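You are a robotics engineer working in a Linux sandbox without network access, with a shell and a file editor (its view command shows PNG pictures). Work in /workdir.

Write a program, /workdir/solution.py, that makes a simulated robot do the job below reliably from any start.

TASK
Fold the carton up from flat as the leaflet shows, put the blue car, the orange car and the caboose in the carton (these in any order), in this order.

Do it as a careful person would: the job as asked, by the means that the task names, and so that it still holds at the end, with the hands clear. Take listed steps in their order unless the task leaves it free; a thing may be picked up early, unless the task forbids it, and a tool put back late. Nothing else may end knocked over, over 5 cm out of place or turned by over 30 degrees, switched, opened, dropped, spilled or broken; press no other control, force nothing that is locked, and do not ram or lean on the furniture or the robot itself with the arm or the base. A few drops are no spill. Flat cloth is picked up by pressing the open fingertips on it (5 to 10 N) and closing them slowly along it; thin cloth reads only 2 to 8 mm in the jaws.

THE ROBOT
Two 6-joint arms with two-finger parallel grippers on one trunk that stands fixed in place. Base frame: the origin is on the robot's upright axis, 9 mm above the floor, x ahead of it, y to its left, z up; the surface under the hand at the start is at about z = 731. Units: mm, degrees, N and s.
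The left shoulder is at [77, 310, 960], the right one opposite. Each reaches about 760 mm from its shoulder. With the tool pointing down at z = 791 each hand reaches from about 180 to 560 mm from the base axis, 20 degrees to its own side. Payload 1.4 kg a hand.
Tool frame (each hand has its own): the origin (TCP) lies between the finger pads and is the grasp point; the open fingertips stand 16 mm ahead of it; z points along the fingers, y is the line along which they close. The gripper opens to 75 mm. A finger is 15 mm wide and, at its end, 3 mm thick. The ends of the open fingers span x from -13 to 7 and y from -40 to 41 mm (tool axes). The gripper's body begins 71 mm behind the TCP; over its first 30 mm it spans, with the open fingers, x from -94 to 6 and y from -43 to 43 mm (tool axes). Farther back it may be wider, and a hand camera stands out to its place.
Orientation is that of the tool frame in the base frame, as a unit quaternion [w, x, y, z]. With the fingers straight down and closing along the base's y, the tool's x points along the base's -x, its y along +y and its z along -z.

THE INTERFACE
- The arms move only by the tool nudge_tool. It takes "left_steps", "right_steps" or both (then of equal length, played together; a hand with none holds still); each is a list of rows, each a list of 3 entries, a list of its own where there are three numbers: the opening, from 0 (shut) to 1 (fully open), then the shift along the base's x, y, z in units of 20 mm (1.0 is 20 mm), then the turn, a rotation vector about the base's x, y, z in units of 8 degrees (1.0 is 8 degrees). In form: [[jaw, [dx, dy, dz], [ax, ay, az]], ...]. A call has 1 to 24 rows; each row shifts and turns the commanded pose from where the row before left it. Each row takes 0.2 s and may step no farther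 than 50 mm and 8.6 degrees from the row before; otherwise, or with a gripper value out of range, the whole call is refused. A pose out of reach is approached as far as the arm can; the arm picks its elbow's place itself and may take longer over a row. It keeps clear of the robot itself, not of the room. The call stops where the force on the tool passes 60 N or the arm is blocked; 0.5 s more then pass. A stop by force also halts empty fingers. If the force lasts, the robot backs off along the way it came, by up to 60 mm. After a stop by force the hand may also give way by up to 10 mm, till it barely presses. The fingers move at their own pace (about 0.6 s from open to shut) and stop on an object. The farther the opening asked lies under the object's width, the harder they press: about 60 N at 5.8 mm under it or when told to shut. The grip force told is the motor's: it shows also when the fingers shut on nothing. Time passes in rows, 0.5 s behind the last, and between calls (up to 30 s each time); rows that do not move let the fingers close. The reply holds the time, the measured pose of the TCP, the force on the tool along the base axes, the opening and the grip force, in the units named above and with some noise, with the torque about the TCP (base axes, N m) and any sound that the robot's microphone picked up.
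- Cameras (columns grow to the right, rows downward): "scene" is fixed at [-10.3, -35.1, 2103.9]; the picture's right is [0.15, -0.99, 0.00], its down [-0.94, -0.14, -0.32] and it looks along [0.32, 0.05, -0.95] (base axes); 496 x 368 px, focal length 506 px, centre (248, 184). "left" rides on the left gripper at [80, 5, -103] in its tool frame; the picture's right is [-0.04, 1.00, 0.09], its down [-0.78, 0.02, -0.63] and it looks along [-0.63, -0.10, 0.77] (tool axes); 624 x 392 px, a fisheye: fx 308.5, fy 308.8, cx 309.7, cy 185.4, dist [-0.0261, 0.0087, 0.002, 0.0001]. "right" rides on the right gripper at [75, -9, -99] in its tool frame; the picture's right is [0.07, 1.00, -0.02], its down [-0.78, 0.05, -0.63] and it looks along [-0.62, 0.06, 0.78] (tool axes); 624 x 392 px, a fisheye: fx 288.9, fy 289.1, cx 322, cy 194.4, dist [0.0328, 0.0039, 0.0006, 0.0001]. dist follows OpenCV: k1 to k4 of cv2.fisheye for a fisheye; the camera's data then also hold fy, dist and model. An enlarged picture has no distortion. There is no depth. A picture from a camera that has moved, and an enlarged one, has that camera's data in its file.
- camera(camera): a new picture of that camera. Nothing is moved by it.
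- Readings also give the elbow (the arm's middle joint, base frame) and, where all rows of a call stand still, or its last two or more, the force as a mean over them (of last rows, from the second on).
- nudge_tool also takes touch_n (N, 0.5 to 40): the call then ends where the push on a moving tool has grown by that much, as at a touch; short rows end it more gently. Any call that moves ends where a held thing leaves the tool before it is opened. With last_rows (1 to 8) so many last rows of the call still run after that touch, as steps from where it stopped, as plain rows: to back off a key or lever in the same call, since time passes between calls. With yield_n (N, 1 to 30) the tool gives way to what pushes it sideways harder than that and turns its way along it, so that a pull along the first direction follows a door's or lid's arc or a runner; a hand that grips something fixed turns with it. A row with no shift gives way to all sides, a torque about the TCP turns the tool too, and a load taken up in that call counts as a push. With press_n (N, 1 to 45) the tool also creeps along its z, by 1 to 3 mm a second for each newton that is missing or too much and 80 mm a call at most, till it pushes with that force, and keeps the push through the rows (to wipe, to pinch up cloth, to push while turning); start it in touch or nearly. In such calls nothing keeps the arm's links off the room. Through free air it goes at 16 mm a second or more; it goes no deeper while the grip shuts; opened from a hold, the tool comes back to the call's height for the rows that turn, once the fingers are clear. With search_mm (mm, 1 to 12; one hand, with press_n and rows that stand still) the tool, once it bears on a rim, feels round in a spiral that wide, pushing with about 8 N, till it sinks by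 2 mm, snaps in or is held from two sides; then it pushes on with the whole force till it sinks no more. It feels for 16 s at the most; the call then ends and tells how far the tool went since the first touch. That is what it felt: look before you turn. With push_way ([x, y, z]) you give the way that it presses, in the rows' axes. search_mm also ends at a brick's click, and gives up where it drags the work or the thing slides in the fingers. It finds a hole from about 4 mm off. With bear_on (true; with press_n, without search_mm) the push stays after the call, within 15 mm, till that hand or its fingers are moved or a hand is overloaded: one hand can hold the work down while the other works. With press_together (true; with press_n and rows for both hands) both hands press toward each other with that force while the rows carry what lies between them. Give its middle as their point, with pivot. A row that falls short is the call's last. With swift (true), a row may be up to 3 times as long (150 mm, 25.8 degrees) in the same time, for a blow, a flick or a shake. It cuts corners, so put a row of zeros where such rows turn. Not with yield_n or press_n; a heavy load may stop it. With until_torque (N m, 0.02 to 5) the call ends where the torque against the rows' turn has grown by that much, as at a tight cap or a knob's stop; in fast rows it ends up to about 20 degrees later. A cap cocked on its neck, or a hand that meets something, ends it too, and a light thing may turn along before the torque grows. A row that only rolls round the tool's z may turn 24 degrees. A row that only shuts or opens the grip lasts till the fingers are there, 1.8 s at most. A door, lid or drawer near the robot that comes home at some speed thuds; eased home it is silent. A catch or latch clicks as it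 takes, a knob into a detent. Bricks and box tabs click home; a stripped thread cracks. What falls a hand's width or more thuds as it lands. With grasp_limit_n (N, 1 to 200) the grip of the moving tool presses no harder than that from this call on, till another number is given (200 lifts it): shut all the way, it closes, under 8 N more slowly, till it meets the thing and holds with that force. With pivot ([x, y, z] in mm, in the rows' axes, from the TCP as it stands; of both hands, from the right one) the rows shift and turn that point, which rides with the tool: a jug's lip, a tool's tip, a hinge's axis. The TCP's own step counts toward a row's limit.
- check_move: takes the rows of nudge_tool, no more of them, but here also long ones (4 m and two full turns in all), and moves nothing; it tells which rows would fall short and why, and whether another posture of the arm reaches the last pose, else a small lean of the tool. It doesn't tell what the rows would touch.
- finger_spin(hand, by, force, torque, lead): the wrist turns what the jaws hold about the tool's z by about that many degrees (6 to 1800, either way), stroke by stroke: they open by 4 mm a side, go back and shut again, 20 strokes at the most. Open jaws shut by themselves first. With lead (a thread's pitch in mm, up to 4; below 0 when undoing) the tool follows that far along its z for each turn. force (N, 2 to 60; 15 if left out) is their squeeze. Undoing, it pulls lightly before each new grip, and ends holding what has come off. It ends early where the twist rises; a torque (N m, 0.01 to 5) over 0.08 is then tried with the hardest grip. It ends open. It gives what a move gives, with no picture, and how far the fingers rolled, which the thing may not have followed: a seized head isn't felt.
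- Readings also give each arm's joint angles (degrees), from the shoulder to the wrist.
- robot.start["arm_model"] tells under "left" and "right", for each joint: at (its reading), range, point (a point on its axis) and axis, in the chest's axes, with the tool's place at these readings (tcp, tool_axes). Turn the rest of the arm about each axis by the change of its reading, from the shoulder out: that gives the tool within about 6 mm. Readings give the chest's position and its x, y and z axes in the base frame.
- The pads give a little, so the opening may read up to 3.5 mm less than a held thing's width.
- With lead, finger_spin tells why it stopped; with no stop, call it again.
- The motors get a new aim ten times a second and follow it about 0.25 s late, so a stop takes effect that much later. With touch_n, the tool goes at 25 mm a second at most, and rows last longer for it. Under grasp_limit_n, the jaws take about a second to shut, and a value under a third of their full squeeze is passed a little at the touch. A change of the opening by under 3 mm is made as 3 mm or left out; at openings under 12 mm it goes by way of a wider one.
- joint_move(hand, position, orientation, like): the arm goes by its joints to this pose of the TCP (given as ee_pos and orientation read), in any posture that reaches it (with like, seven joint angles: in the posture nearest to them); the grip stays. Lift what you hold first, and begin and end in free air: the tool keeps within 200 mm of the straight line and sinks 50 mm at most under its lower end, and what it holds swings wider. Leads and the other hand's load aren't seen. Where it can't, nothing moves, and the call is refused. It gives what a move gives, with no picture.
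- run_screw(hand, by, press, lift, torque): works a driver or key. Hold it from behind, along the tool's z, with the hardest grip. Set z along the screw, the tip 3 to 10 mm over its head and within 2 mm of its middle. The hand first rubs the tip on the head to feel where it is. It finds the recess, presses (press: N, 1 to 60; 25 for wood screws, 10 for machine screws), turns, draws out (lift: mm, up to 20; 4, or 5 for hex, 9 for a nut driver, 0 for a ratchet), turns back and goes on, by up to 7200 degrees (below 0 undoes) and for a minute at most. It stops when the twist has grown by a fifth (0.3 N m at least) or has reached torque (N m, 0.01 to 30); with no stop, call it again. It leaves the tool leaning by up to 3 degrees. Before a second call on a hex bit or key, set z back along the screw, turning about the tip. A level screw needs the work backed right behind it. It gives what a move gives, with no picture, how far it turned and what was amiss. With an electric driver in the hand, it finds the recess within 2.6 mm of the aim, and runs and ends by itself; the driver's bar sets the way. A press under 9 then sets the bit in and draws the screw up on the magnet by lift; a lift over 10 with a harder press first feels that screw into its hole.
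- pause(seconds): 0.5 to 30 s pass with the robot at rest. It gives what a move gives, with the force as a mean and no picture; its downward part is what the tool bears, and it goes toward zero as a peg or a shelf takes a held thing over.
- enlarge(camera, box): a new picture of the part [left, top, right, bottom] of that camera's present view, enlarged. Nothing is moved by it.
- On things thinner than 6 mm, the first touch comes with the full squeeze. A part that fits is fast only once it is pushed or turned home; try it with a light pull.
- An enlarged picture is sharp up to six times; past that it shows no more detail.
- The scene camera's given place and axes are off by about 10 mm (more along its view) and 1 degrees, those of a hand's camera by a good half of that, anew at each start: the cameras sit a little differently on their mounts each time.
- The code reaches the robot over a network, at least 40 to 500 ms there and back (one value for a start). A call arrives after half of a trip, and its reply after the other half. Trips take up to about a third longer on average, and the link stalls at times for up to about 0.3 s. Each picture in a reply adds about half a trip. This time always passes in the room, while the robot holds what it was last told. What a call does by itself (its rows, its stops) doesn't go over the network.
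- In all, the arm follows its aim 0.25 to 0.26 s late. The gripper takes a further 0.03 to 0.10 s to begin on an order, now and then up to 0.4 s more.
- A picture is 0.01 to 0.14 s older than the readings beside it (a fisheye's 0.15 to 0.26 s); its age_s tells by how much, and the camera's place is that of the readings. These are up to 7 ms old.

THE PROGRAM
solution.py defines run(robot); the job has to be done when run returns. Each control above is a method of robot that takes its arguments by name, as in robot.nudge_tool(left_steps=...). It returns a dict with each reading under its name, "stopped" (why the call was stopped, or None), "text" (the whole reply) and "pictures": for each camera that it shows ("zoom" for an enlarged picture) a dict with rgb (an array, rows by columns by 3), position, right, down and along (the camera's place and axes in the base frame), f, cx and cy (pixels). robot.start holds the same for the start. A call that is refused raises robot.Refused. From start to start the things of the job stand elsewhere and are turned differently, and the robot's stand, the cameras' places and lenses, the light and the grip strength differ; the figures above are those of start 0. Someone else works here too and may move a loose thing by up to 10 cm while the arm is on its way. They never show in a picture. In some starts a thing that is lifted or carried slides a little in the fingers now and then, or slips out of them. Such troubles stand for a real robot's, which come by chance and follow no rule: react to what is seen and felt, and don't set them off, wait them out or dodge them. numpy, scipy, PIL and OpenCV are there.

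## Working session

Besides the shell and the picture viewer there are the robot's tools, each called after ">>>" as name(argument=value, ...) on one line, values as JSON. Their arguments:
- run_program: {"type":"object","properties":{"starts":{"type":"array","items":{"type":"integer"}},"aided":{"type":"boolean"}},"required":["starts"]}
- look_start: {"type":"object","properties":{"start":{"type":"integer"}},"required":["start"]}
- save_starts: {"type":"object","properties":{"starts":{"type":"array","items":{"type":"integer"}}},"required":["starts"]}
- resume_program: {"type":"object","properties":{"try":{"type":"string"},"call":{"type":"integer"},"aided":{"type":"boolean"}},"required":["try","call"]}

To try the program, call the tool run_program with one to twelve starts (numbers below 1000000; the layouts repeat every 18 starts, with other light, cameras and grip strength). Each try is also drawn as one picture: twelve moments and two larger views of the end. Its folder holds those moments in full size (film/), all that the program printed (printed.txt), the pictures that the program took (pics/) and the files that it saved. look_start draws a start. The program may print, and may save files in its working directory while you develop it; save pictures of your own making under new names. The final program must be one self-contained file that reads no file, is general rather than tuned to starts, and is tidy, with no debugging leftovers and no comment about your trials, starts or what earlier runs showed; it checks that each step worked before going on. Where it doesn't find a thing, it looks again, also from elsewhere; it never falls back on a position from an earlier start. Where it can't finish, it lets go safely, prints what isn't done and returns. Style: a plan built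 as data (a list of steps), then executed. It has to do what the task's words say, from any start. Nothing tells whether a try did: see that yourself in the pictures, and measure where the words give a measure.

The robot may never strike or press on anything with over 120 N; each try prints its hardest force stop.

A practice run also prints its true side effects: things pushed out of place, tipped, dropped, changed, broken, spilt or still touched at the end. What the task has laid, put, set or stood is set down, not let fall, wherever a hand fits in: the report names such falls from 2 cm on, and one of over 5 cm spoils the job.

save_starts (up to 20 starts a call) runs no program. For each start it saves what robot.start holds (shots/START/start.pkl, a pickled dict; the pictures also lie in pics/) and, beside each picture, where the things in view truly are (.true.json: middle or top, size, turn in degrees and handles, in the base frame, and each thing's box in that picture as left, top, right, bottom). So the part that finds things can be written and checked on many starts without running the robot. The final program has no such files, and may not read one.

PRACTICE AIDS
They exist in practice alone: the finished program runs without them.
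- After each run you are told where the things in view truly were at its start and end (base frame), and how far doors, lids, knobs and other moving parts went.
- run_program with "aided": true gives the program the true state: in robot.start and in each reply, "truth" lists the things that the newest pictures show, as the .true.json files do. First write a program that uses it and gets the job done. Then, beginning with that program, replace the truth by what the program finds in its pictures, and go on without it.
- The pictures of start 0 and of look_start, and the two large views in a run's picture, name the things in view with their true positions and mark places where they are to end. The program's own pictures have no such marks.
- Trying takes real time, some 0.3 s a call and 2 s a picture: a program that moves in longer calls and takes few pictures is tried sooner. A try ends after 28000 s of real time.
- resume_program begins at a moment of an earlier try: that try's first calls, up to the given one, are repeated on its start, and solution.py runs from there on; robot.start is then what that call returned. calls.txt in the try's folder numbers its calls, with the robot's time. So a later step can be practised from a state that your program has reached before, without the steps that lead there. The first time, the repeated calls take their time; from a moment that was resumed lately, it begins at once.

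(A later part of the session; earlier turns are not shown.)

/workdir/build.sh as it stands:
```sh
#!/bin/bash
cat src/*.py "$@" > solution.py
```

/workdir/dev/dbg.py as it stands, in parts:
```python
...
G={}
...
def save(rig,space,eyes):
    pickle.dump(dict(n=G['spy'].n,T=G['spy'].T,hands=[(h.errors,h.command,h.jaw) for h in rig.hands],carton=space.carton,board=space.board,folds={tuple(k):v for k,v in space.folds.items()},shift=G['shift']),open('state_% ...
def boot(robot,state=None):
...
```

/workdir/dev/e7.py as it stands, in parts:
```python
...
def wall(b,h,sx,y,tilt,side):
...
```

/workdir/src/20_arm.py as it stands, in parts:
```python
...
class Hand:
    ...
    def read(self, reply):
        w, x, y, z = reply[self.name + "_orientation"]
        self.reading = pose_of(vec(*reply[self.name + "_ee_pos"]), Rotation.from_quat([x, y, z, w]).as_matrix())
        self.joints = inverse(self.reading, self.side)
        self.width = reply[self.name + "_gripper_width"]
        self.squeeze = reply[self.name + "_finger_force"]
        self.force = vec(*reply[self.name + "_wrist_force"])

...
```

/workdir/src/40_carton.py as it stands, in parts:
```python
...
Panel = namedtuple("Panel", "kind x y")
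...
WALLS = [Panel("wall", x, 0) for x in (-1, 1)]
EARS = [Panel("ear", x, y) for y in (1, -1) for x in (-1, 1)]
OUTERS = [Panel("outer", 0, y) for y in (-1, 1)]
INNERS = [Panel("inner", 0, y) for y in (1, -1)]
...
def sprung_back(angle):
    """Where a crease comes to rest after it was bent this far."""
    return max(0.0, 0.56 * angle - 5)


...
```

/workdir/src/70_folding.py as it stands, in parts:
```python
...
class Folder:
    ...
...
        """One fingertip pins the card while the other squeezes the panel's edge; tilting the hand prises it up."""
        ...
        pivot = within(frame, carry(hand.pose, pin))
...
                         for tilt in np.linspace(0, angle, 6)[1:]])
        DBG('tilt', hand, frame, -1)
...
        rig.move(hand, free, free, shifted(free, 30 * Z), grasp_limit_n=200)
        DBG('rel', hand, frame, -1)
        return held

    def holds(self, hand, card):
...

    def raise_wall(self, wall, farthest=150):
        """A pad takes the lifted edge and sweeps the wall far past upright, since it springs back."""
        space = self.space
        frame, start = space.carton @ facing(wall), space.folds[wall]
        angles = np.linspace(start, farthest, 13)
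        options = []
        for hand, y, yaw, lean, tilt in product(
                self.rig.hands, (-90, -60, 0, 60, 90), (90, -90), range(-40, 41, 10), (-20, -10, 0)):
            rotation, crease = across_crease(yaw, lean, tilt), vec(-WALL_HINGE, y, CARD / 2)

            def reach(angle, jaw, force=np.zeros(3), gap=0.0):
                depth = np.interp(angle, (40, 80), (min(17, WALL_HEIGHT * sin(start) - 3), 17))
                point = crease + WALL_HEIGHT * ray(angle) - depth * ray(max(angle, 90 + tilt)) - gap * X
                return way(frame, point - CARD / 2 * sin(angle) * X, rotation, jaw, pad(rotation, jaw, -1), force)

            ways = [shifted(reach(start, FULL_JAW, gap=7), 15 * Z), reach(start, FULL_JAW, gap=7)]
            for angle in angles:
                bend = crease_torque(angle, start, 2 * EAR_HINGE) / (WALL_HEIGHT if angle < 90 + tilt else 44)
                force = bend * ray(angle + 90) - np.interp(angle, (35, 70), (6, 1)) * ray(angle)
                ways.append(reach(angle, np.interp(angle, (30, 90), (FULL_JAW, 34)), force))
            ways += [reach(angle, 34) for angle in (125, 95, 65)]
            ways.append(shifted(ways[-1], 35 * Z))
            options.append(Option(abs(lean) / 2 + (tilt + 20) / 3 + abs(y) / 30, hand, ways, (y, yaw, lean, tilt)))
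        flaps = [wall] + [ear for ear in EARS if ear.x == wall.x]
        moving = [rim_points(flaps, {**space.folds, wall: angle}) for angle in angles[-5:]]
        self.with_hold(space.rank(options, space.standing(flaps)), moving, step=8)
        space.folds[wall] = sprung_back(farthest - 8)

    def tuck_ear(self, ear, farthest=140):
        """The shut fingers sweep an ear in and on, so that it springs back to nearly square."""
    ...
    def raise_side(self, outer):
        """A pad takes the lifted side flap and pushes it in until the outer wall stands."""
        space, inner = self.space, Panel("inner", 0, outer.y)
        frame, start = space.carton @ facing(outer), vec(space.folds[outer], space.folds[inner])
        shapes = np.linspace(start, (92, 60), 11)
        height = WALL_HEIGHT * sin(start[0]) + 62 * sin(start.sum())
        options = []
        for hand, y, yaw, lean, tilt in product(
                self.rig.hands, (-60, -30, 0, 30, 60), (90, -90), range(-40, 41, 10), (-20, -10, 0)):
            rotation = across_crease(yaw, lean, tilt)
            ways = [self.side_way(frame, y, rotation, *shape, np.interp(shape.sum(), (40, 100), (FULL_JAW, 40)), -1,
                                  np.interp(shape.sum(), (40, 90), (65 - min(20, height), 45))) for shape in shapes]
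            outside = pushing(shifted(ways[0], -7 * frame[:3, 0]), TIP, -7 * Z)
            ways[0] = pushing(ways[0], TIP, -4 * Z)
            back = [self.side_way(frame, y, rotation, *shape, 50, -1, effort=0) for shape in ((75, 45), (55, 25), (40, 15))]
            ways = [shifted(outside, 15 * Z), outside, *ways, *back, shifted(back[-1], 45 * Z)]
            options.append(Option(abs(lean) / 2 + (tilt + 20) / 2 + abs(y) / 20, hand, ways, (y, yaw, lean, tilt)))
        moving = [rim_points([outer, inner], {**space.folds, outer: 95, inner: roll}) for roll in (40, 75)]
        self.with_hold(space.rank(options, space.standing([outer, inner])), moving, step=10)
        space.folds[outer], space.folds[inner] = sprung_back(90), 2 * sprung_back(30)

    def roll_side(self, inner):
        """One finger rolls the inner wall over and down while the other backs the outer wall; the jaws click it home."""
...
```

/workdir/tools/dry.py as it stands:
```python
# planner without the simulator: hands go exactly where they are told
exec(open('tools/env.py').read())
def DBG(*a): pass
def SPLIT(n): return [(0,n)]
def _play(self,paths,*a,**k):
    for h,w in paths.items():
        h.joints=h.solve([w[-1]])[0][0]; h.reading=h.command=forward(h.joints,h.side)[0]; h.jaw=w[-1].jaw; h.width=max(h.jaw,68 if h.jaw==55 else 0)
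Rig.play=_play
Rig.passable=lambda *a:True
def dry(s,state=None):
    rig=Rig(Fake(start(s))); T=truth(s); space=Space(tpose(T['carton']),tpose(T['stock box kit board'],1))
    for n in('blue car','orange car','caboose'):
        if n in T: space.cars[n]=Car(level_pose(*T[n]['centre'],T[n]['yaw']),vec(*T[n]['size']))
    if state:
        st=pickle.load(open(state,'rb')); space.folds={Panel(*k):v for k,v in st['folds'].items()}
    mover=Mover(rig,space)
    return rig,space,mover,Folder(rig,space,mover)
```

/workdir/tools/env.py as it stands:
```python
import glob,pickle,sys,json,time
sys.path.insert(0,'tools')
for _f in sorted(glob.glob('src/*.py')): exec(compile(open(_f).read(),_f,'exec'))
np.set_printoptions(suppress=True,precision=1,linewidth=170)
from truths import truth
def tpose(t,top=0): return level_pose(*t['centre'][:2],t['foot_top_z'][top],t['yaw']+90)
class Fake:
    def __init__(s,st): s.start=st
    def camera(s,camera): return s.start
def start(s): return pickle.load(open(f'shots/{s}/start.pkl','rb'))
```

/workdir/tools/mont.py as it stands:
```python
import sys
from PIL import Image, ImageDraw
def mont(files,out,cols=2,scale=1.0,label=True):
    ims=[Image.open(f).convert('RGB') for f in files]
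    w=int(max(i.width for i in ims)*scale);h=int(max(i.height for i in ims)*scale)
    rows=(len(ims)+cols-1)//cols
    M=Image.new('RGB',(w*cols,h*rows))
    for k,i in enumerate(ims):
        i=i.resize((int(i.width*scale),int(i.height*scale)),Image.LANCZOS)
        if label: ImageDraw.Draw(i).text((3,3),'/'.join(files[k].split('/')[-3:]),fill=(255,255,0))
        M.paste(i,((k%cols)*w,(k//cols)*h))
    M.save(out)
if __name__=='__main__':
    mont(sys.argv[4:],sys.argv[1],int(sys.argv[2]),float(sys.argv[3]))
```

>>> resume_program(try="028_start16", call=208, aided=true)

```text
start 16: the program ran to its end; ended at 612 s after 81 calls; force stops 0; side effects: stock box right inner is still touched; picture: runs/032_start16/film.png
truly, at the start (base frame, mm): carton middle [350.0, 21.0, 755.0], turned -81.0 degrees; blue car middle [484.0, -213.0, 778.0], turned 61.0 degrees; carton inside top [353.0, 22.0, 757.0], turned -81.0 degrees; orange car middle [420.0, -358.0, 776.0], turned 109.0 degrees; caboose middle [325.0, 318.0, 779.0], turned 157.0 degrees; carton right inner wall middle [384.0, -184.0, 755.0], turned to 0.0 degrees (shut 90.0, open 0.0); carton right wall top middle [378.0, -152.0, 755.0], turned to -0.0 degrees (shut 90.0, open 0.0); carton right outer wall middle [373.0, -118.0, 755.0], turned to 0.0 degrees (shut 90.0, open 0.0); stock box kit board middle [348.0, 19.0, 749.0], turned -76.0 degrees; carton left outer wall middle [326.0, 161.0, 755.0], turned to 0.0 degrees (shut 90.0, open 0.0); carton right front ear middle [264.0, -139.0, 755.0], turned to 0.0 degrees (shut 90.0, open 0.0); carton front wall middle [239.0, 3.0, 755.0], turned to 0.0 degrees (shut 90.0, open 0.0); carton left wall top middle [321.0,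 194.0, 755.0], turned to 0.0 degrees (shut 90.0, open 0.0); carton left front ear middle [217.0, 146.0, 755.0], turned to 0.0 degrees (shut 90.0, open 0.0); carton back wall middle [460.0, 40.0, 755.0], turned to 0.0 degrees (shut 90.0, open 0.0); carton left inner wall middle [315.0, 227.0, 755.0], turned to 0.0 degrees (shut 90.0, open 0.0)
truly, at the end (base frame, mm): carton middle [349.0, 21.0, 755.0], turned -79.0 degrees; blue car middle [484.0, -214.0, 778.0], turned 61.0 degrees; carton inside top [353.0, 22.0, 757.0], turned -79.0 degrees; orange car middle [420.0, -358.0, 776.0], turned 109.0 degrees; caboose middle [325.0, 318.0, 779.0], turned 157.0 degrees; carton right inner wall middle [367.0, -75.0, 832.0], turned to 45.7 degrees (shut 90.0, open 0.0); carton right wall top middle [373.0, -104.0, 817.0], turned to 39.0 degrees (shut 90.0, open 0.0); stock box kit board middle [348.0, 18.0, 749.0], turned -76.0 degrees; carton right outer wall middle [371.0, -96.0, 785.0], turned to 73.3 degrees (shut 90.0, open 0.0); carton right front ear middle [316.0, -98.0, 794.0], turned to 85.0 degrees (shut 90.0, open 0.0); carton right back ear middle [423.0, -77.0, 794.0], turned to 85.3 degrees (shut 90.0, open 0.0); carton front wall middle [260.0, 4.0, 785.0], turned to 73.1 degrees (shut 90.0, open 0.0); carton left front ear middle [270.0, 128.0, 794.0], turned to 70.0 degrees (shut 90.0, open 0.0); carton left outer wall middle [323.0, 157.0, 769.0], turned to 26.6 degrees (shut 90.0, open 0.0); carton left back ear middle [382.0, 149.0, 794.0], turned to 71.6 degrees (shut 90.0, open 0.0); carton back wall middle [438.0, 38.0, 785.0], turned to 72.9 degrees (shut 90.0, open 0.0)
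truly, parts that move: carton right inner wall turns from 90 (shut) to 0 (open) degrees: 0 at the start, 0 to 61.6 on the way, 45.7 at the end; carton right wall top turns from 90 (shut) to 0 (open) degrees: -0 at the start, -0 to 49.8 on the way, 39 at the end; carton right outer wall turns from 90 (shut) to 0 (open) degrees: 0 at the start, 0 to 98.1 on the way, 73.3 at the end; carton left outer wall turns from 90 (shut) to 0 (open) degrees: 0 at the start, -0.5 to 71.1 on the way, 26.6 at the end; carton right front ear turns from 90 (shut) to 0 (open) degrees: 0 at the start, 0 to 129.9 on the way, 85 at the end; carton front wall turns from 90 (shut) to 0 (open) degrees: 0 at the start, 0 to 82.1 on the way, 73.1 at the end; carton left wall top turns from 90 (shut) to 0 (open) degrees: 0 at the start, -1.5 to 36.8 on the way, 16.7 at the end; carton left front ear turns from 90 (shut) to 0 (open) degrees: 0 at the start, 0 to 84.7 on the way, 70 at the end
216 land l [-246.7    4.8   -2.5] w63 g0 F [0 0 4] bw=62 fw=64 lbe=71 lfe=70 rbe=74 rfe=73 riw=7 row=34 rwt=27 c=(349, 21, 755, -79)
217 close l [-239.4    2.8   -4.6] w54 g10 F [-1  0 27] 
218 tilt l [-229.4    0.7   22.3] w54 g9 F [ 0  2 30] lbe=83 liw=29
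219 rel l [-235.9    3.4   57. ] w63 g0 F [ 0  1 -3] lbe=72 liw=7 lwt=-2 c=(349, 21, 756, -79)
  work left (-60, 90, 0, -20) 7 hold [-15. -50.   3.] 5
230 hold r [-15.5 -55.9  -1.8] w0 g39 F [-2  1 28] lwt=-1 c=(349, 21, 755, -79)
231 w6 l [-1.2 -0.7 -0.6] w70 g1 F [ 1  4 -4] liw=27 low=17 lwt=13
232 w12 l [ 0.1 -5.1  3.6] w40 g0 F [-2  5  2] lfe=85 liw=34 low=71 lwt=37
233 w17 l [-0. -1. -1.] w50 g0 F [ 0  0 -3] bw=63 fw=65 lfe=70 liw=16 lwt=17
  work left (0, 90, 0, -15) 0 hold [-15. -25.   3.] 6
244 hold r [-24.3 -33.7  -0.9] w0 g39 F [ 1 -1 23] low=35
246 w3 l [ 0.5 -1.9  2.1] w20 g0 F [-4  3  1] 
248 w6 l [-0.2 -3.3  2. ] w20 g0 F [-5  4  1] 
250 w9 l [ 1.1 -2.4  2.4] w60 g0 F [ 0 -1  2] 
252 w12 l [ 0.6  3.6 -0.3] w64 g0 F [-1  0  2] 
254 w15 l [ 3.  -1.5  1.3] w44 g0 F [-5  4  1] lbe=77
256 w18 l [ 1.6 -0.   1.7] w5 g0 F [-4  4  0] lbe=88
258 w21 l [1.6 0.1 1.4] w30 g0 F [-5  4  2] lbe=78
260 w23 l [ 1.9  0.5 -2.2] w30 g0 F [ 2  1 -3] lbe=72
  work right (0, -90, 0, -15) 0 hold [-15.  25.   3.] 6
272 hold l [-16.1  32.2  -1.7] w0 g26 F [ 1  2 25] 
274 w3 r [-4.1  3.6  2.1] w20 g0 F [ 2 -1  0] rwt=29
276 w6 r [-2.1  3.7  1.4] w20 g0 F [-7 -3  0] rbe=79 rfe=80 riw=8 row=69 rwt=36
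278 w9 r [-3.2  6.3  5. ] w60 g1 F [-1  1  6] bw=66 fw=68 rbe=113 rfe=112 riw=14 row=93 rwt=47
280 w12 r [-5.  17.9 16.6] w64 g3 F [ 0 -1 21] bw=74 fw=75 rbe=126 rfe=125 riw=25 row=98 rwt=50
282 w15 r [-8.4 22.5 23.3] w54 g19 F [ 4 -6 34] bw=79 fw=79 lfe=71 low=34 rbe=131 rfe=130 riw=42 row=96 rwt=45
284 w18 r [-8.5 23.7 24.5] w53 g25 F [ 0 -3 39] bw=81 fw=81 lfe=72 low=31 rbe=130 riw=54 row=95 rwt=38
286 w21 r [-8.2 22.4 23.6] w52 g24 F [-1 -2 38] bw=82 fw=82 low=28 riw=61 row=94 rwt=34
288 w23 r [-2.2  2.8 -2.2] w30 g0 F [ 4  1 -2] bw=73 fw=73 lfe=70 low=27 rbe=87 rfe=86 riw=46 row=74 rwt=40
```

```bash
cd /workdir && ls runs/032_start16/*.pkl; python3 tools/mont.py tmp/m.png 4 0.6 $(ls runs/032_start16/pics/*zoom*.png | sed -n '1,2p;10,15p')
```

```text
runs/032_start16/state_211.pkl
runs/032_start16/state_219.pkl
runs/032_start16/state_234.pkl
runs/032_start16/state_261.pkl
runs/032_start16/state_289.pkl
```

View /workdir/tmp/m.png

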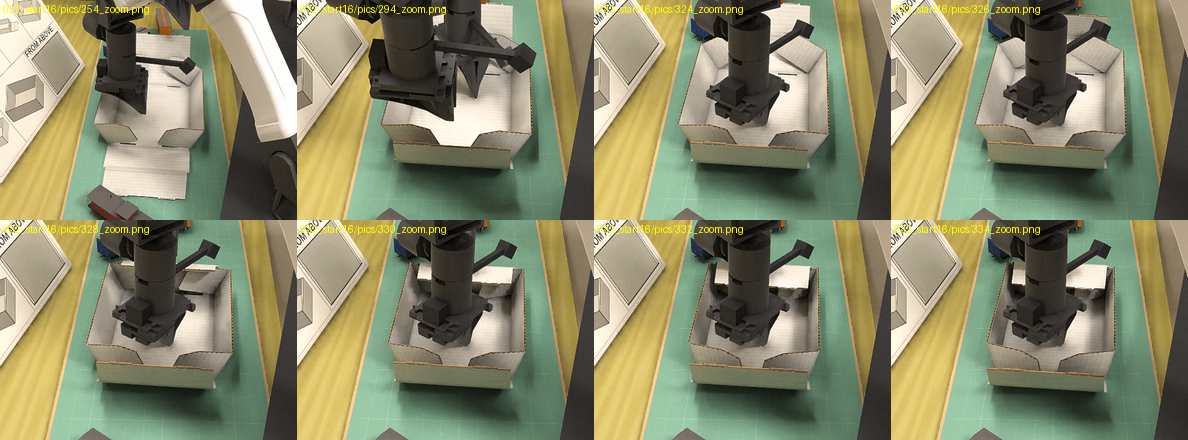

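```bash
cd /workdir; python3 - <<'E'
p='src/70_folding.py'; s=open(p).read()
s=s.replace("farthest=150","farthest=180").replace("np.linspace(start, farthest, 13)","np.r_[np.linspace(start, farthest, 15), farthest]").replace("(125, 95, 65)","(160, 130, 100, 70)")
s=s.replace("sprung_back(farthest - 8)","sprung_back(farthest - 6)").replace("angles[-5:]","angles[-10::2]")
s=s.replace("space.folds[outer], space.folds[inner] = sprung_back(90), 2 * sprung_back(30)","space.folds[outer], space.folds[inner] = 35, 34")
s=s.replace("        return held\n","        if held:\n            space.folds[panel if panel.x else Panel('inner', 0, panel.y)] = 11 if panel.x else 6\n        return held\n")
open(p,'w').write(s)
p='src/40_carton.py'; s=open(p).read()
s=s.replace("0.56 * angle - 5","0.53 * angle - 2.5")
open(p,'w').write(s)
E
cat > dev/t1.py <<'E'
def run(robot):
    rig,space,mover,eyes,f=boot(robot); G['split']=6
    def done(): save(rig,space,eyes)
    def lift(p):
        for k in range(3):
            if f.lift_edge(p): break
    for w in WALLS: lift(w); f.raise_wall(w); done()
    G['split']=12
    for e in EARS: f.tuck_ear(e); done()
    for o in OUTERS: lift(o); f.raise_side(o); done()
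    G['split']=3
    for i in INNERS: f.roll_side(i); done()
E
./build.sh dev/dbg.py dev/t1.py; cat > tmp/a.py <<'E'
exec(open('tools/dry.py').read())
for s in map(int,sys.argv[1:]):
    rig,space,mover,f=dry(s); t=time.time(); print('start',s)
    for fn,p in [(g,w) for w in WALLS for g in(f.lift_edge,f.raise_wall)]+[(f.tuck_ear,e) for e in EARS]+[(g,w) for w in OUTERS for g in(f.lift_edge,f.raise_side)]+[(f.roll_side,i) for i in INNERS]:
        try: fn(p)
        except Trouble as e: print('  FAIL',fn.__name__,tuple(p),e)
    print(time.time()-t)
E
python3 tmp/a.py 0 10
```

```text
start 0
  work left (90, -90, 0, -10) 6 hold [ 40. -75.   3.] 8
  work right (90, -90, -10, 0) 15 hold [-40.  75.   3.] 10
  work left (90, 0, 0) 15 hold [ 15. -25.   3.] 4
  work left (60, 0, -12) 12 hold [15.  0.  3.] 3
  work right (60, 12, 24) 17 hold [-15.  25.   3.] 3
  work right (-60, 0, 12) 12 hold [15.  0.  3.] 3
  work right (0, -90, 0, -20) 0 hold [15. 25.  3.] 4
  work left (0, 90, 0, -20) 0 hold [-15. -50.   3.] 6
  work left (0, 90, 0, -15) 0 hold [-40. -25.   3.] 6
  work right (0, -90, 0, -15) 0 hold [-15.  25.   3.] 6
18.14146614074707
start 10
  work left (90, -90, 0, -20) 3 hold [ 15. -75.   3.] 8
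  work left (-90, 90, 0, 0) 10 hold [-40. -75.   3.] 10
  work left (90, 0, 0) 15 hold [-15. -50.   3.] 5
  work left (60, 0, -12) 12 hold [-15. -25.   3.] 4
  work right (60, 12, 24) 17 hold [-15.  25.   3.] 3
  work right (-60, 0, 12) 12 hold [15. -0.  3.] 3
  work right (-60, -90, -20, 0) 26 hold [15. 50.  3.] 7
  work left (0, 90, 0, -20) 0 hold [-15. -50.   3.] 6
  work left (0, 90, 0, -15) 0 hold [-15. -25.   3.] 4
  work right (0, -90, 0, -15) 0 hold [-15.  25.   3.] 6
16.755101203918457
```

>>> run_program(starts=[0], aided=true)

```text
start 0: the program ran to its end; ended at 548 s after 252 calls; force stops 0; side effects: the hand isn't clear of stock box; picture: runs/033_start0/film.png
truly, at the start (base frame, mm): carton middle [407.0, 32.0, 741.0], turned -93.0 degrees; blue car middle [557.0, -308.0, 764.0], turned -135.0 degrees; carton inside top [411.0, 32.0, 743.0], turned -93.0 degrees; orange car middle [407.0, -367.0, 762.0], turned 41.0 degrees; caboose middle [376.0, 389.0, 768.0], turned -83.0 degrees; carton right front ear middle [288.0, -106.0, 741.0], turned to -0.0 degrees (shut 90.0, open 0.0); carton right wall top middle [397.0, -143.0, 741.0], turned to 0.0 degrees (shut 90.0, open 0.0); carton right inner wall middle [395.0, -177.0, 741.0], turned to 0.0 degrees (shut 90.0, open 0.0); carton right outer wall middle [399.0, -109.0, 741.0], turned to 0.0 degrees (shut 90.0, open 0.0); carton front wall middle [295.0, 38.0, 741.0], turned to -0.0 degrees (shut 90.0, open 0.0); carton left inner wall middle [419.0, 240.0, 741.0], turned to 0.0 degrees (shut 90.0, open 0.0); carton right back ear middle [509.0, -119.0, 741.0], turned to -0.0 degrees (shut 90.0, open 0.0); stock box kit board middle [403.0, 30.0, 735.0],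 turned -82.0 degrees; carton left front ear middle [305.0, 183.0, 741.0], turned to -0.0 degrees (shut 90.0, open 0.0); carton left wall top middle [417.0, 207.0, 741.0], turned to -0.0 degrees (shut 90.0, open 0.0); carton left outer wall middle [415.0, 173.0, 741.0], turned to 0.0 degrees (shut 90.0, open 0.0)
truly, at the end (base frame, mm): carton middle [411.0, 30.0, 741.0], turned -92.0 degrees; blue car middle [557.0, -308.0, 764.0], turned -135.0 degrees; carton inside top [415.0, 30.0, 743.0], turned -92.0 degrees; orange car middle [407.0, -367.0, 762.0], turned 41.0 degrees; caboose middle [376.0, 389.0, 768.0], turned -83.0 degrees; stock box kit board middle [402.0, 31.0, 735.0], turned -82.0 degrees; carton front wall middle [322.0, 33.0, 771.0], turned to 76.8 degrees (shut 90.0, open 0.0); carton left front ear middle [360.0, 150.0, 778.0], turned to 72.2 degrees (shut 90.0, open 0.0); carton right front ear middle [346.0, -100.0, 776.0], turned to 48.8 degrees (shut 90.0, open 0.0); carton right outer wall middle [407.0, -110.0, 750.0], turned to 17.2 degrees (shut 90.0, open 0.0); carton left outer wall middle [414.0, 164.0, 761.0], turned to 40.2 degrees (shut 90.0, open 0.0); carton right wall top middle [406.0, -142.0, 761.0], turned to 14.9 degrees (shut 90.0, open 0.0); carton right inner wall middle [406.0, -165.0, 785.0], turned to 14.6 degrees (shut 90.0, open 0.0); carton left inner wall middle [415.0, 181.0, 815.0], turned to 47.5 degrees (shut 90.0, open 0.0); carton left wall top middle [415.0, 189.0, 784.0], turned to 20.7 degrees (shut 90.0, open 0.0); carton back wall middle [523.0, 27.0, 741.0], turned to -0.0 degrees (shut 90.0, open 0.0)
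truly, parts that move: carton right front ear turns from 90 (shut) to 0 (open) degrees: -0 at the start, -28.3 to 92.6 on the way, 48.8 at the end; carton right wall top turns from 90 (shut) to 0 (open) degrees: 0 at the start, -1.4 to 33.2 on the way, 14.9 at the end; carton right inner wall turns from 90 (shut) to 0 (open) degrees: 0 at the start, 0 to 31.1 on the way, 14.6 at the end; carton right outer wall turns from 90 (shut) to 0 (open) degrees: 0 at the start, -0.4 to 75.5 on the way, 17.2 at the end; carton front wall turns from 90 (shut) to 0 (open) degrees: -0 at the start, -0 to 147.9 on the way, 76.8 at the end; carton left inner wall turns from 90 (shut) to 0 (open) degrees: 0 at the start, 0 to 84.6 on the way, 47.5 at the end; carton right back ear turns from 90 (shut) to 0 (open) degrees: -0 at the start, -0 to 1.2 on the way, 1.1 at the end; carton left front ear turns from 90 (shut) to 0 (open) degrees: -0 at the start, -28.3 to 140.5 on the way, 72.2 at the end
. ] w0 g42 F [ 0  1 -3] 
175 land r [-247.7    7.    -1.8] w63 g0 F [ 0 -2 15] 
176 close r [-241.    10.6   -6.2] w54 g7 F [ 0 -2 30] 
177 tilt r [-232.3   10.7   20.5] w54 g6 F [ 1 -2 31] riw=29 c=(411, 30, 741, -91)
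178 rel r [-238.6    8.3   52.8] w63 g0 F [ 1  0 -3] riw=6 rwt=-1 c=(411, 30, 742, -91)
  work right (0, -90, 0, -20) 0 hold [15. 25.  3.] 4
189 hold l [ 9.1 31.7 -3. ] w0 g40 F [ 0  0 25] c=(411, 30, 741, -91)
191 w12 r [-6.5  3.   3. ] w40 g0 F [-7 -4  3] fw=56 rfe=93 riw=31 row=76 rwt=33
192 w17 r [ 1.3  1.  -2.6] w50 g0 F [ 0  1 -3] fw=63 rfe=56 riw=15 row=36 rwt=15
198 land l [-244.6   -7.4   -3.3] w63 g0 F [-1 -5 11] 
199 close l [-235.6  -10.9   -7.6] w52 g9 F [-1  3 32] row=35
200 tilt l [-226.3  -10.8   19.2] w52 g9 F [ 0  2 31] liw=29
201 rel l [-230.4   -7.7   53.3] w62 g0 F [ 0  1 -2] liw=6 lwt=-2 rfe=55 c=(411, 30, 742, -91)
  work left (0, 90, 0, -20) 0 hold [-15. -25.   3.] 6
211 hold r [-22.3 -37.8  -3.5] w0 g34 F [-1  0 25] lwt=-1 c=(411, 30, 741, -91)
213 w12 l [-2.3 -2.2  1.1] w40 g0 F [-5  2  2] fw=64 lfe=84 liw=32 low=66 lwt=44 row=34
214 w17 l [-3.3 -0.7 -4.3] w50 g0 F [ 1 -1 -3] fw=65 lfe=72 liw=16 low=32 lwt=21 rfe=54 row=32
  work left (0, 90, 0, -15) 0 hold [-40. -25.   3.] 6
223 hold r [-44.3 -31.4  -4.5] w0 g32 F [ 2  1 29] 
224 w3 l [-1.4 -0.2  2.7] w20 g0 F [2 1 0] lwt=22
225 w6 l [ 1.1 -0.2  1.8] w20 g0 F [-1  2 -2] lfe=78 liw=20 low=65 lwt=29
226 w9 l [-0.5 -3.2  6.4] w60 g1 F [-1  0  6] fw=68 lfe=102 liw=30 low=86 lwt=40 rfe=52 row=28
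227 w12 l [  0.4 -16.4  13.9] w64 g5 F [ 0 -5 13] fw=77 lfe=120 liw=40 low=96 lwt=42 rfe=48 row=17
228 w15 l [ -4.7 -24.4  24.3] w55 g20 F [ 0  5 31] liw=57 lwt=30 row=16
229 w18 l [ -4.6 -21.8  23.7] w51 g20 F [ 4 -2 36] fw=81 lfe=119 liw=72 low=94 lwt=24 row=12
230 w21 l [ -4.7 -18.2  22. ] w45 g23 F [ 2 -1 34] fw=85 lfe=116 liw=85 low=92 lwt=19 rfe=47 row=8
231 w23 l [-0.8  3.1 -1.4] w30 g0 F [ 1 -1 -4] fw=78 lfe=85 liw=57 low=73 lwt=27 rfe=49 row=16
  work right (0, -90, 0, -15) 0 hold [-15.  25.   3.] 6
243 hold l [-25.8  33.   -2.4] w0 g24 F [ 1  1 26] fw=77 lfe=72 liw=48 low=40 lwt=21 row=17 c=(411, 30, 741, -92)
244 w3 r [-2.6  2.9  3.1] w20 g0 F [-6 -2  0] 
245 w6 r [0.4 7.  3.5] w20 g0 F [-8 -3  0] 
246 w9 r [-0.9  3.4  3.5] w60 g0 F [0 0 2] 
247 w12 r [-2.4 -2.5  1. ] w64 g0 F [0 0 3] 
248 w15 r [0.4 3.2 2.4] w40 g0 F [-8 -5  2] 
249 w18 r [-0.5  1.5  2.2] w6 g0 F [2 1 1] 
250 w21 r [-0.8  2.2  2.3] w30 g0 F [-5 -4  1] 
251 w23 r [-0.1  2.5 -2. ] w30 g0 F [ 1  0 -4]
```

```bash
cd /workdir; head -c -2900 runs/033_start0/printed.txt
```

```text
carton [-9.6  2.3 -1.2  0.   0.  -0.1] board [-1.9 -5.2  0.   0.   0.   1. ]
43 land l [-154.5    2.8   -0.4] w75 g0 F [-4  2 18] c=(407, 32, 741, -93)
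44 close l [-147.     5.6   -5.6] w62 g7 F [ 0 -2 29] 
45 tilt l [-131.3    5.9   23.6] w52 g0 F [ 1 -1 30] fw=5 c=(408, 32, 742, -93)
46 rel l [-141.9    4.8   60.4] w75 g0 F [ 0 -2 -2] fw=6 c=(408, 32, 741, -93)
51 land l [-154.3    1.3    0.1] w75 g0 F [-2  0 16] 
52 close l [-150.9    3.2   -3.4] w67 g5 F [ 2 -3 29] 
53 tilt l [-131.     1.4   24. ] w54 g0 F [ 2 -2 28] 
54 rel l [-140.7   -1.6   58. ] w75 g0 F [ 1  1 -3] 
59 land l [-152.5    0.9   -0.5] w75 g0 F [ 0 -4 17] 
60 close l [-144.9    3.3   -4.6] w61 g8 F [ 1 -2 29] 
61 tilt l [-134.2    3.2   27. ] w60 g3 F [-1 -2 31] fw=37
62 rel l [-137.5    1.8   60.4] w75 g0 F [ 0 -1 -3] fw=13
  work right (-90, 90, 0, -10) 6 hold [40. 75.  3.] 8
71 hold l [40.6 81.  -2.2] w0 g40 F [ 2 -4 22] 
72 w6 r [-1.1 -3.  -4.2] w64 g2 F [-4  0 -7] fw=38 c=(409, 31, 741, -93)
73 w12 r [-6.9 -6.1  1.2] w34 g2 F [-11  -4   4] fw=96 c=(411, 30, 741, -92)
74 w18 r [-9.9 -8.4  9.9] w34 g0 F [-4  3 31] fw=148 lfe=-28 rfe=-28
75 w23 r [-0.9  0.4 -1.8] w34 g0 F [ 1  0 -3] fw=79 lfe=-17 rfe=-17
82 land r [-146.    92.8   -4.7] w75 g0 F [ 9  5 14] 
83 close r [-141.5   95.4  -13. ] w63 g9 F [-1  0 29] rbe=1 c=(412, 30, 741, -92)
84 tilt r [-122.6   95.4   11.6] w52 g0 F [ 3  0 28] 
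85 rel r [-139.1   90.7   54.3] w75 g0 F [ 0  1 -3] 
88 land r [-141.5   94.5   -4.7] w75 g0 F [-4 -3 17] 
89 close r [-136.1   97.3  -14.8] w55 g6 F [-2 -5 32] 
90 tilt r [-125.9   97.8   11.2] w54 g0 F [ 1 -1 33] 
91 rel r [-135.   100.1   47.1] w75 g0 F [ 1 -1 -4] 
94 land r [-143.5   95.    -5.4] w75 g0 F [ 9  3 18] 
95 close r [-138.8   97.9  -15. ] w56 g7 F [ 6  0 32] c=(412, 30, 741, -91)
96 tilt r [-127.2   97.2   11.1] w53 g0 F [ 1 -2 35] 
97 rel r [-139.    96.6   47.5] w75 g0 F [ 0  0 -3] 
  work right (90, -90, -10, 0) 15 hold [-40.  75.   3.] 10
105 hold l [-42.4  81.1  -1.1] w0 g41 F [ 0  0 24] 
106 w6 r [-23.8  -5.5  -7.1] w69 g0 F [ 5  3 -3] 
107 w12 r [-23.3  -5.5  -6.5] w34 g0 F [ 8  5 -2] 
108 w18 r [-9.4 -3.9 -1.5] w34 g0 F [ 0 -1 10] 
109 w23 r [-2.  -0.4 -6.3] w34 g0 F [ 0  1 -3] 
  work left (-60, 12, -24) 17 hold [-15. -25.   3.] 3
122 hold r [-17.1 -32.6  -3.4] w0 g43 F [ 3  3 25] 
124 w12 l [-10.3  -1.3  -1.2] w0 g40 F [ 2  1 -2] fw=78 lfe=140
125 w16 l [-0.2  0.7 -1.7] w0 g41 F [ 1 -1 -3] lfe=72
  work left (60, 12, -12) 14 hold [-15. -25.   3.] 3
137 hold r [-16.9 -33.9  -6.1] w0 g43 F [ 1  4 30] 
139 w12 l [ 7.5 -3.3  2.9] w0 g40 F [-6  2  2] 
140 w16 l [ 1.   2.2 -4.4] w0 g40 F [ 1  0 -4]
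```

```bash
cd /workdir
grep -n -A4 "work right (60" runs/033_start0/printed.txt; sed -n '/def lift_edge/,/return held/p' src/70_folding.py
```

```text
46:  work right (60, 12, 24) 17 hold [-15.  25.   3.] 3
47-152 hold l [-20.4  31.3  -2.4] w0 g40 F [ 2 -1 27] 
48-154 w12 r [ -0.8 -47.4   0.2] w0 g43 F [ -1 -24  31] fw=92 rfe=73
49-155 w16 r [-1.  -0.4 -2. ] w0 g42 F [-1  1 -5] fw=80 rfe=39
50-  work right (-60, 0, 12) 12 hold [15. -0.  3.] 3
    def lift_edge(self, panel, grip=7, angle=30, bear=10):
        """One fingertip pins the card while the other squeezes the panel's edge; tilting the hand prises it up."""
        rig, space = self.rig, self.space
        frame = space.carton @ facing(panel)
        edge, width, span = (WALL_EDGE, 90, 68) if panel.x else (SIDE_EDGE, 12, 56)
        wide, shut = span + 7, span - 15
        options = []
        for hand, y, yaw, lean in product(rig.hands, np.linspace(-width, width, 7), (90, -90), range(-40, 41, 10)):
            rotation = across_crease(yaw, lean, -2.3)
            pin = pad(rotation, wide, 1)
            landed = way(frame, vec(-edge - 7, y, 0), rotation, wide, pad(rotation, wide, -1))
            tilted = way(frame, within(frame, carry(landed.pose, pin)), turn(Y, angle) @ rotation, span, pin, -PIN_FORCE * Z)
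            rim = BOARD_HALF[0] - abs(within(space.board, carry(frame, vec(-edge, y, 0)))[0])
            cost = abs(lean) / 2 + abs(y) / 15 + 4 * max(0, 13 - abs(rim))
            options.append(Option(cost, hand, [shifted(landed, 12 * Z), pushing(landed, TIP, -20 * Z), tilted]))
        choice = best(space.rank(options, space.standing([panel])), "no room at the edge")
        hand, (hover, landed, _) = choice.hand, choice.ways
        self.mover.travel(hand, hover, choice.ways)
        rig.move(hand, landed, step=3)
        DBG('land', hand, frame, -1)
        rotation = frame[:3, :3].T @ hand.pose[:3, :3]
        pinned = pushing(shifted(hand.here, 3.5 * frame[:3, 0]), pad(rotation, wide, 1), -PIN_FORCE * Z)
        pinned = pushing(pinned, pad(rotation, wide, -1), -bear * Z)
        rig.move(hand, pinned, *[pinned._replace(jaw=shut)] * 3, grasp_limit_n=grip)
        DBG('close', hand, frame, -1)
        rotation = frame[:3, :3].T @ hand.pose[:3, :3]
        pin, hook = pad(rotation, hand.width + 3, 1), pad(rotation, hand.width, -1)
        pivot = within(frame, carry(hand.pose, pin))
        rig.move(hand, *[pushing(way(frame, pivot, turn(Y, tilt) @ rotation, shut, pin, -PIN_FORCE * Z), hook, 3 * Z)
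                         for tilt in np.linspace(0, angle, 6)[1:]])
        DBG('tilt', hand, frame, -1)
        held = hand.width > shut + 4
        free = shifted(hand.here, 4 * Z)._replace(jaw=wide)
        rig.move(hand, free, free, shifted(free, 30 * Z), grasp_limit_n=200)
        DBG('rel', hand, frame, -1)
        if held:
            space.folds[panel if panel.x else Panel('inner', 0, panel.y)] = 11 if panel.x else 6
        return held
```

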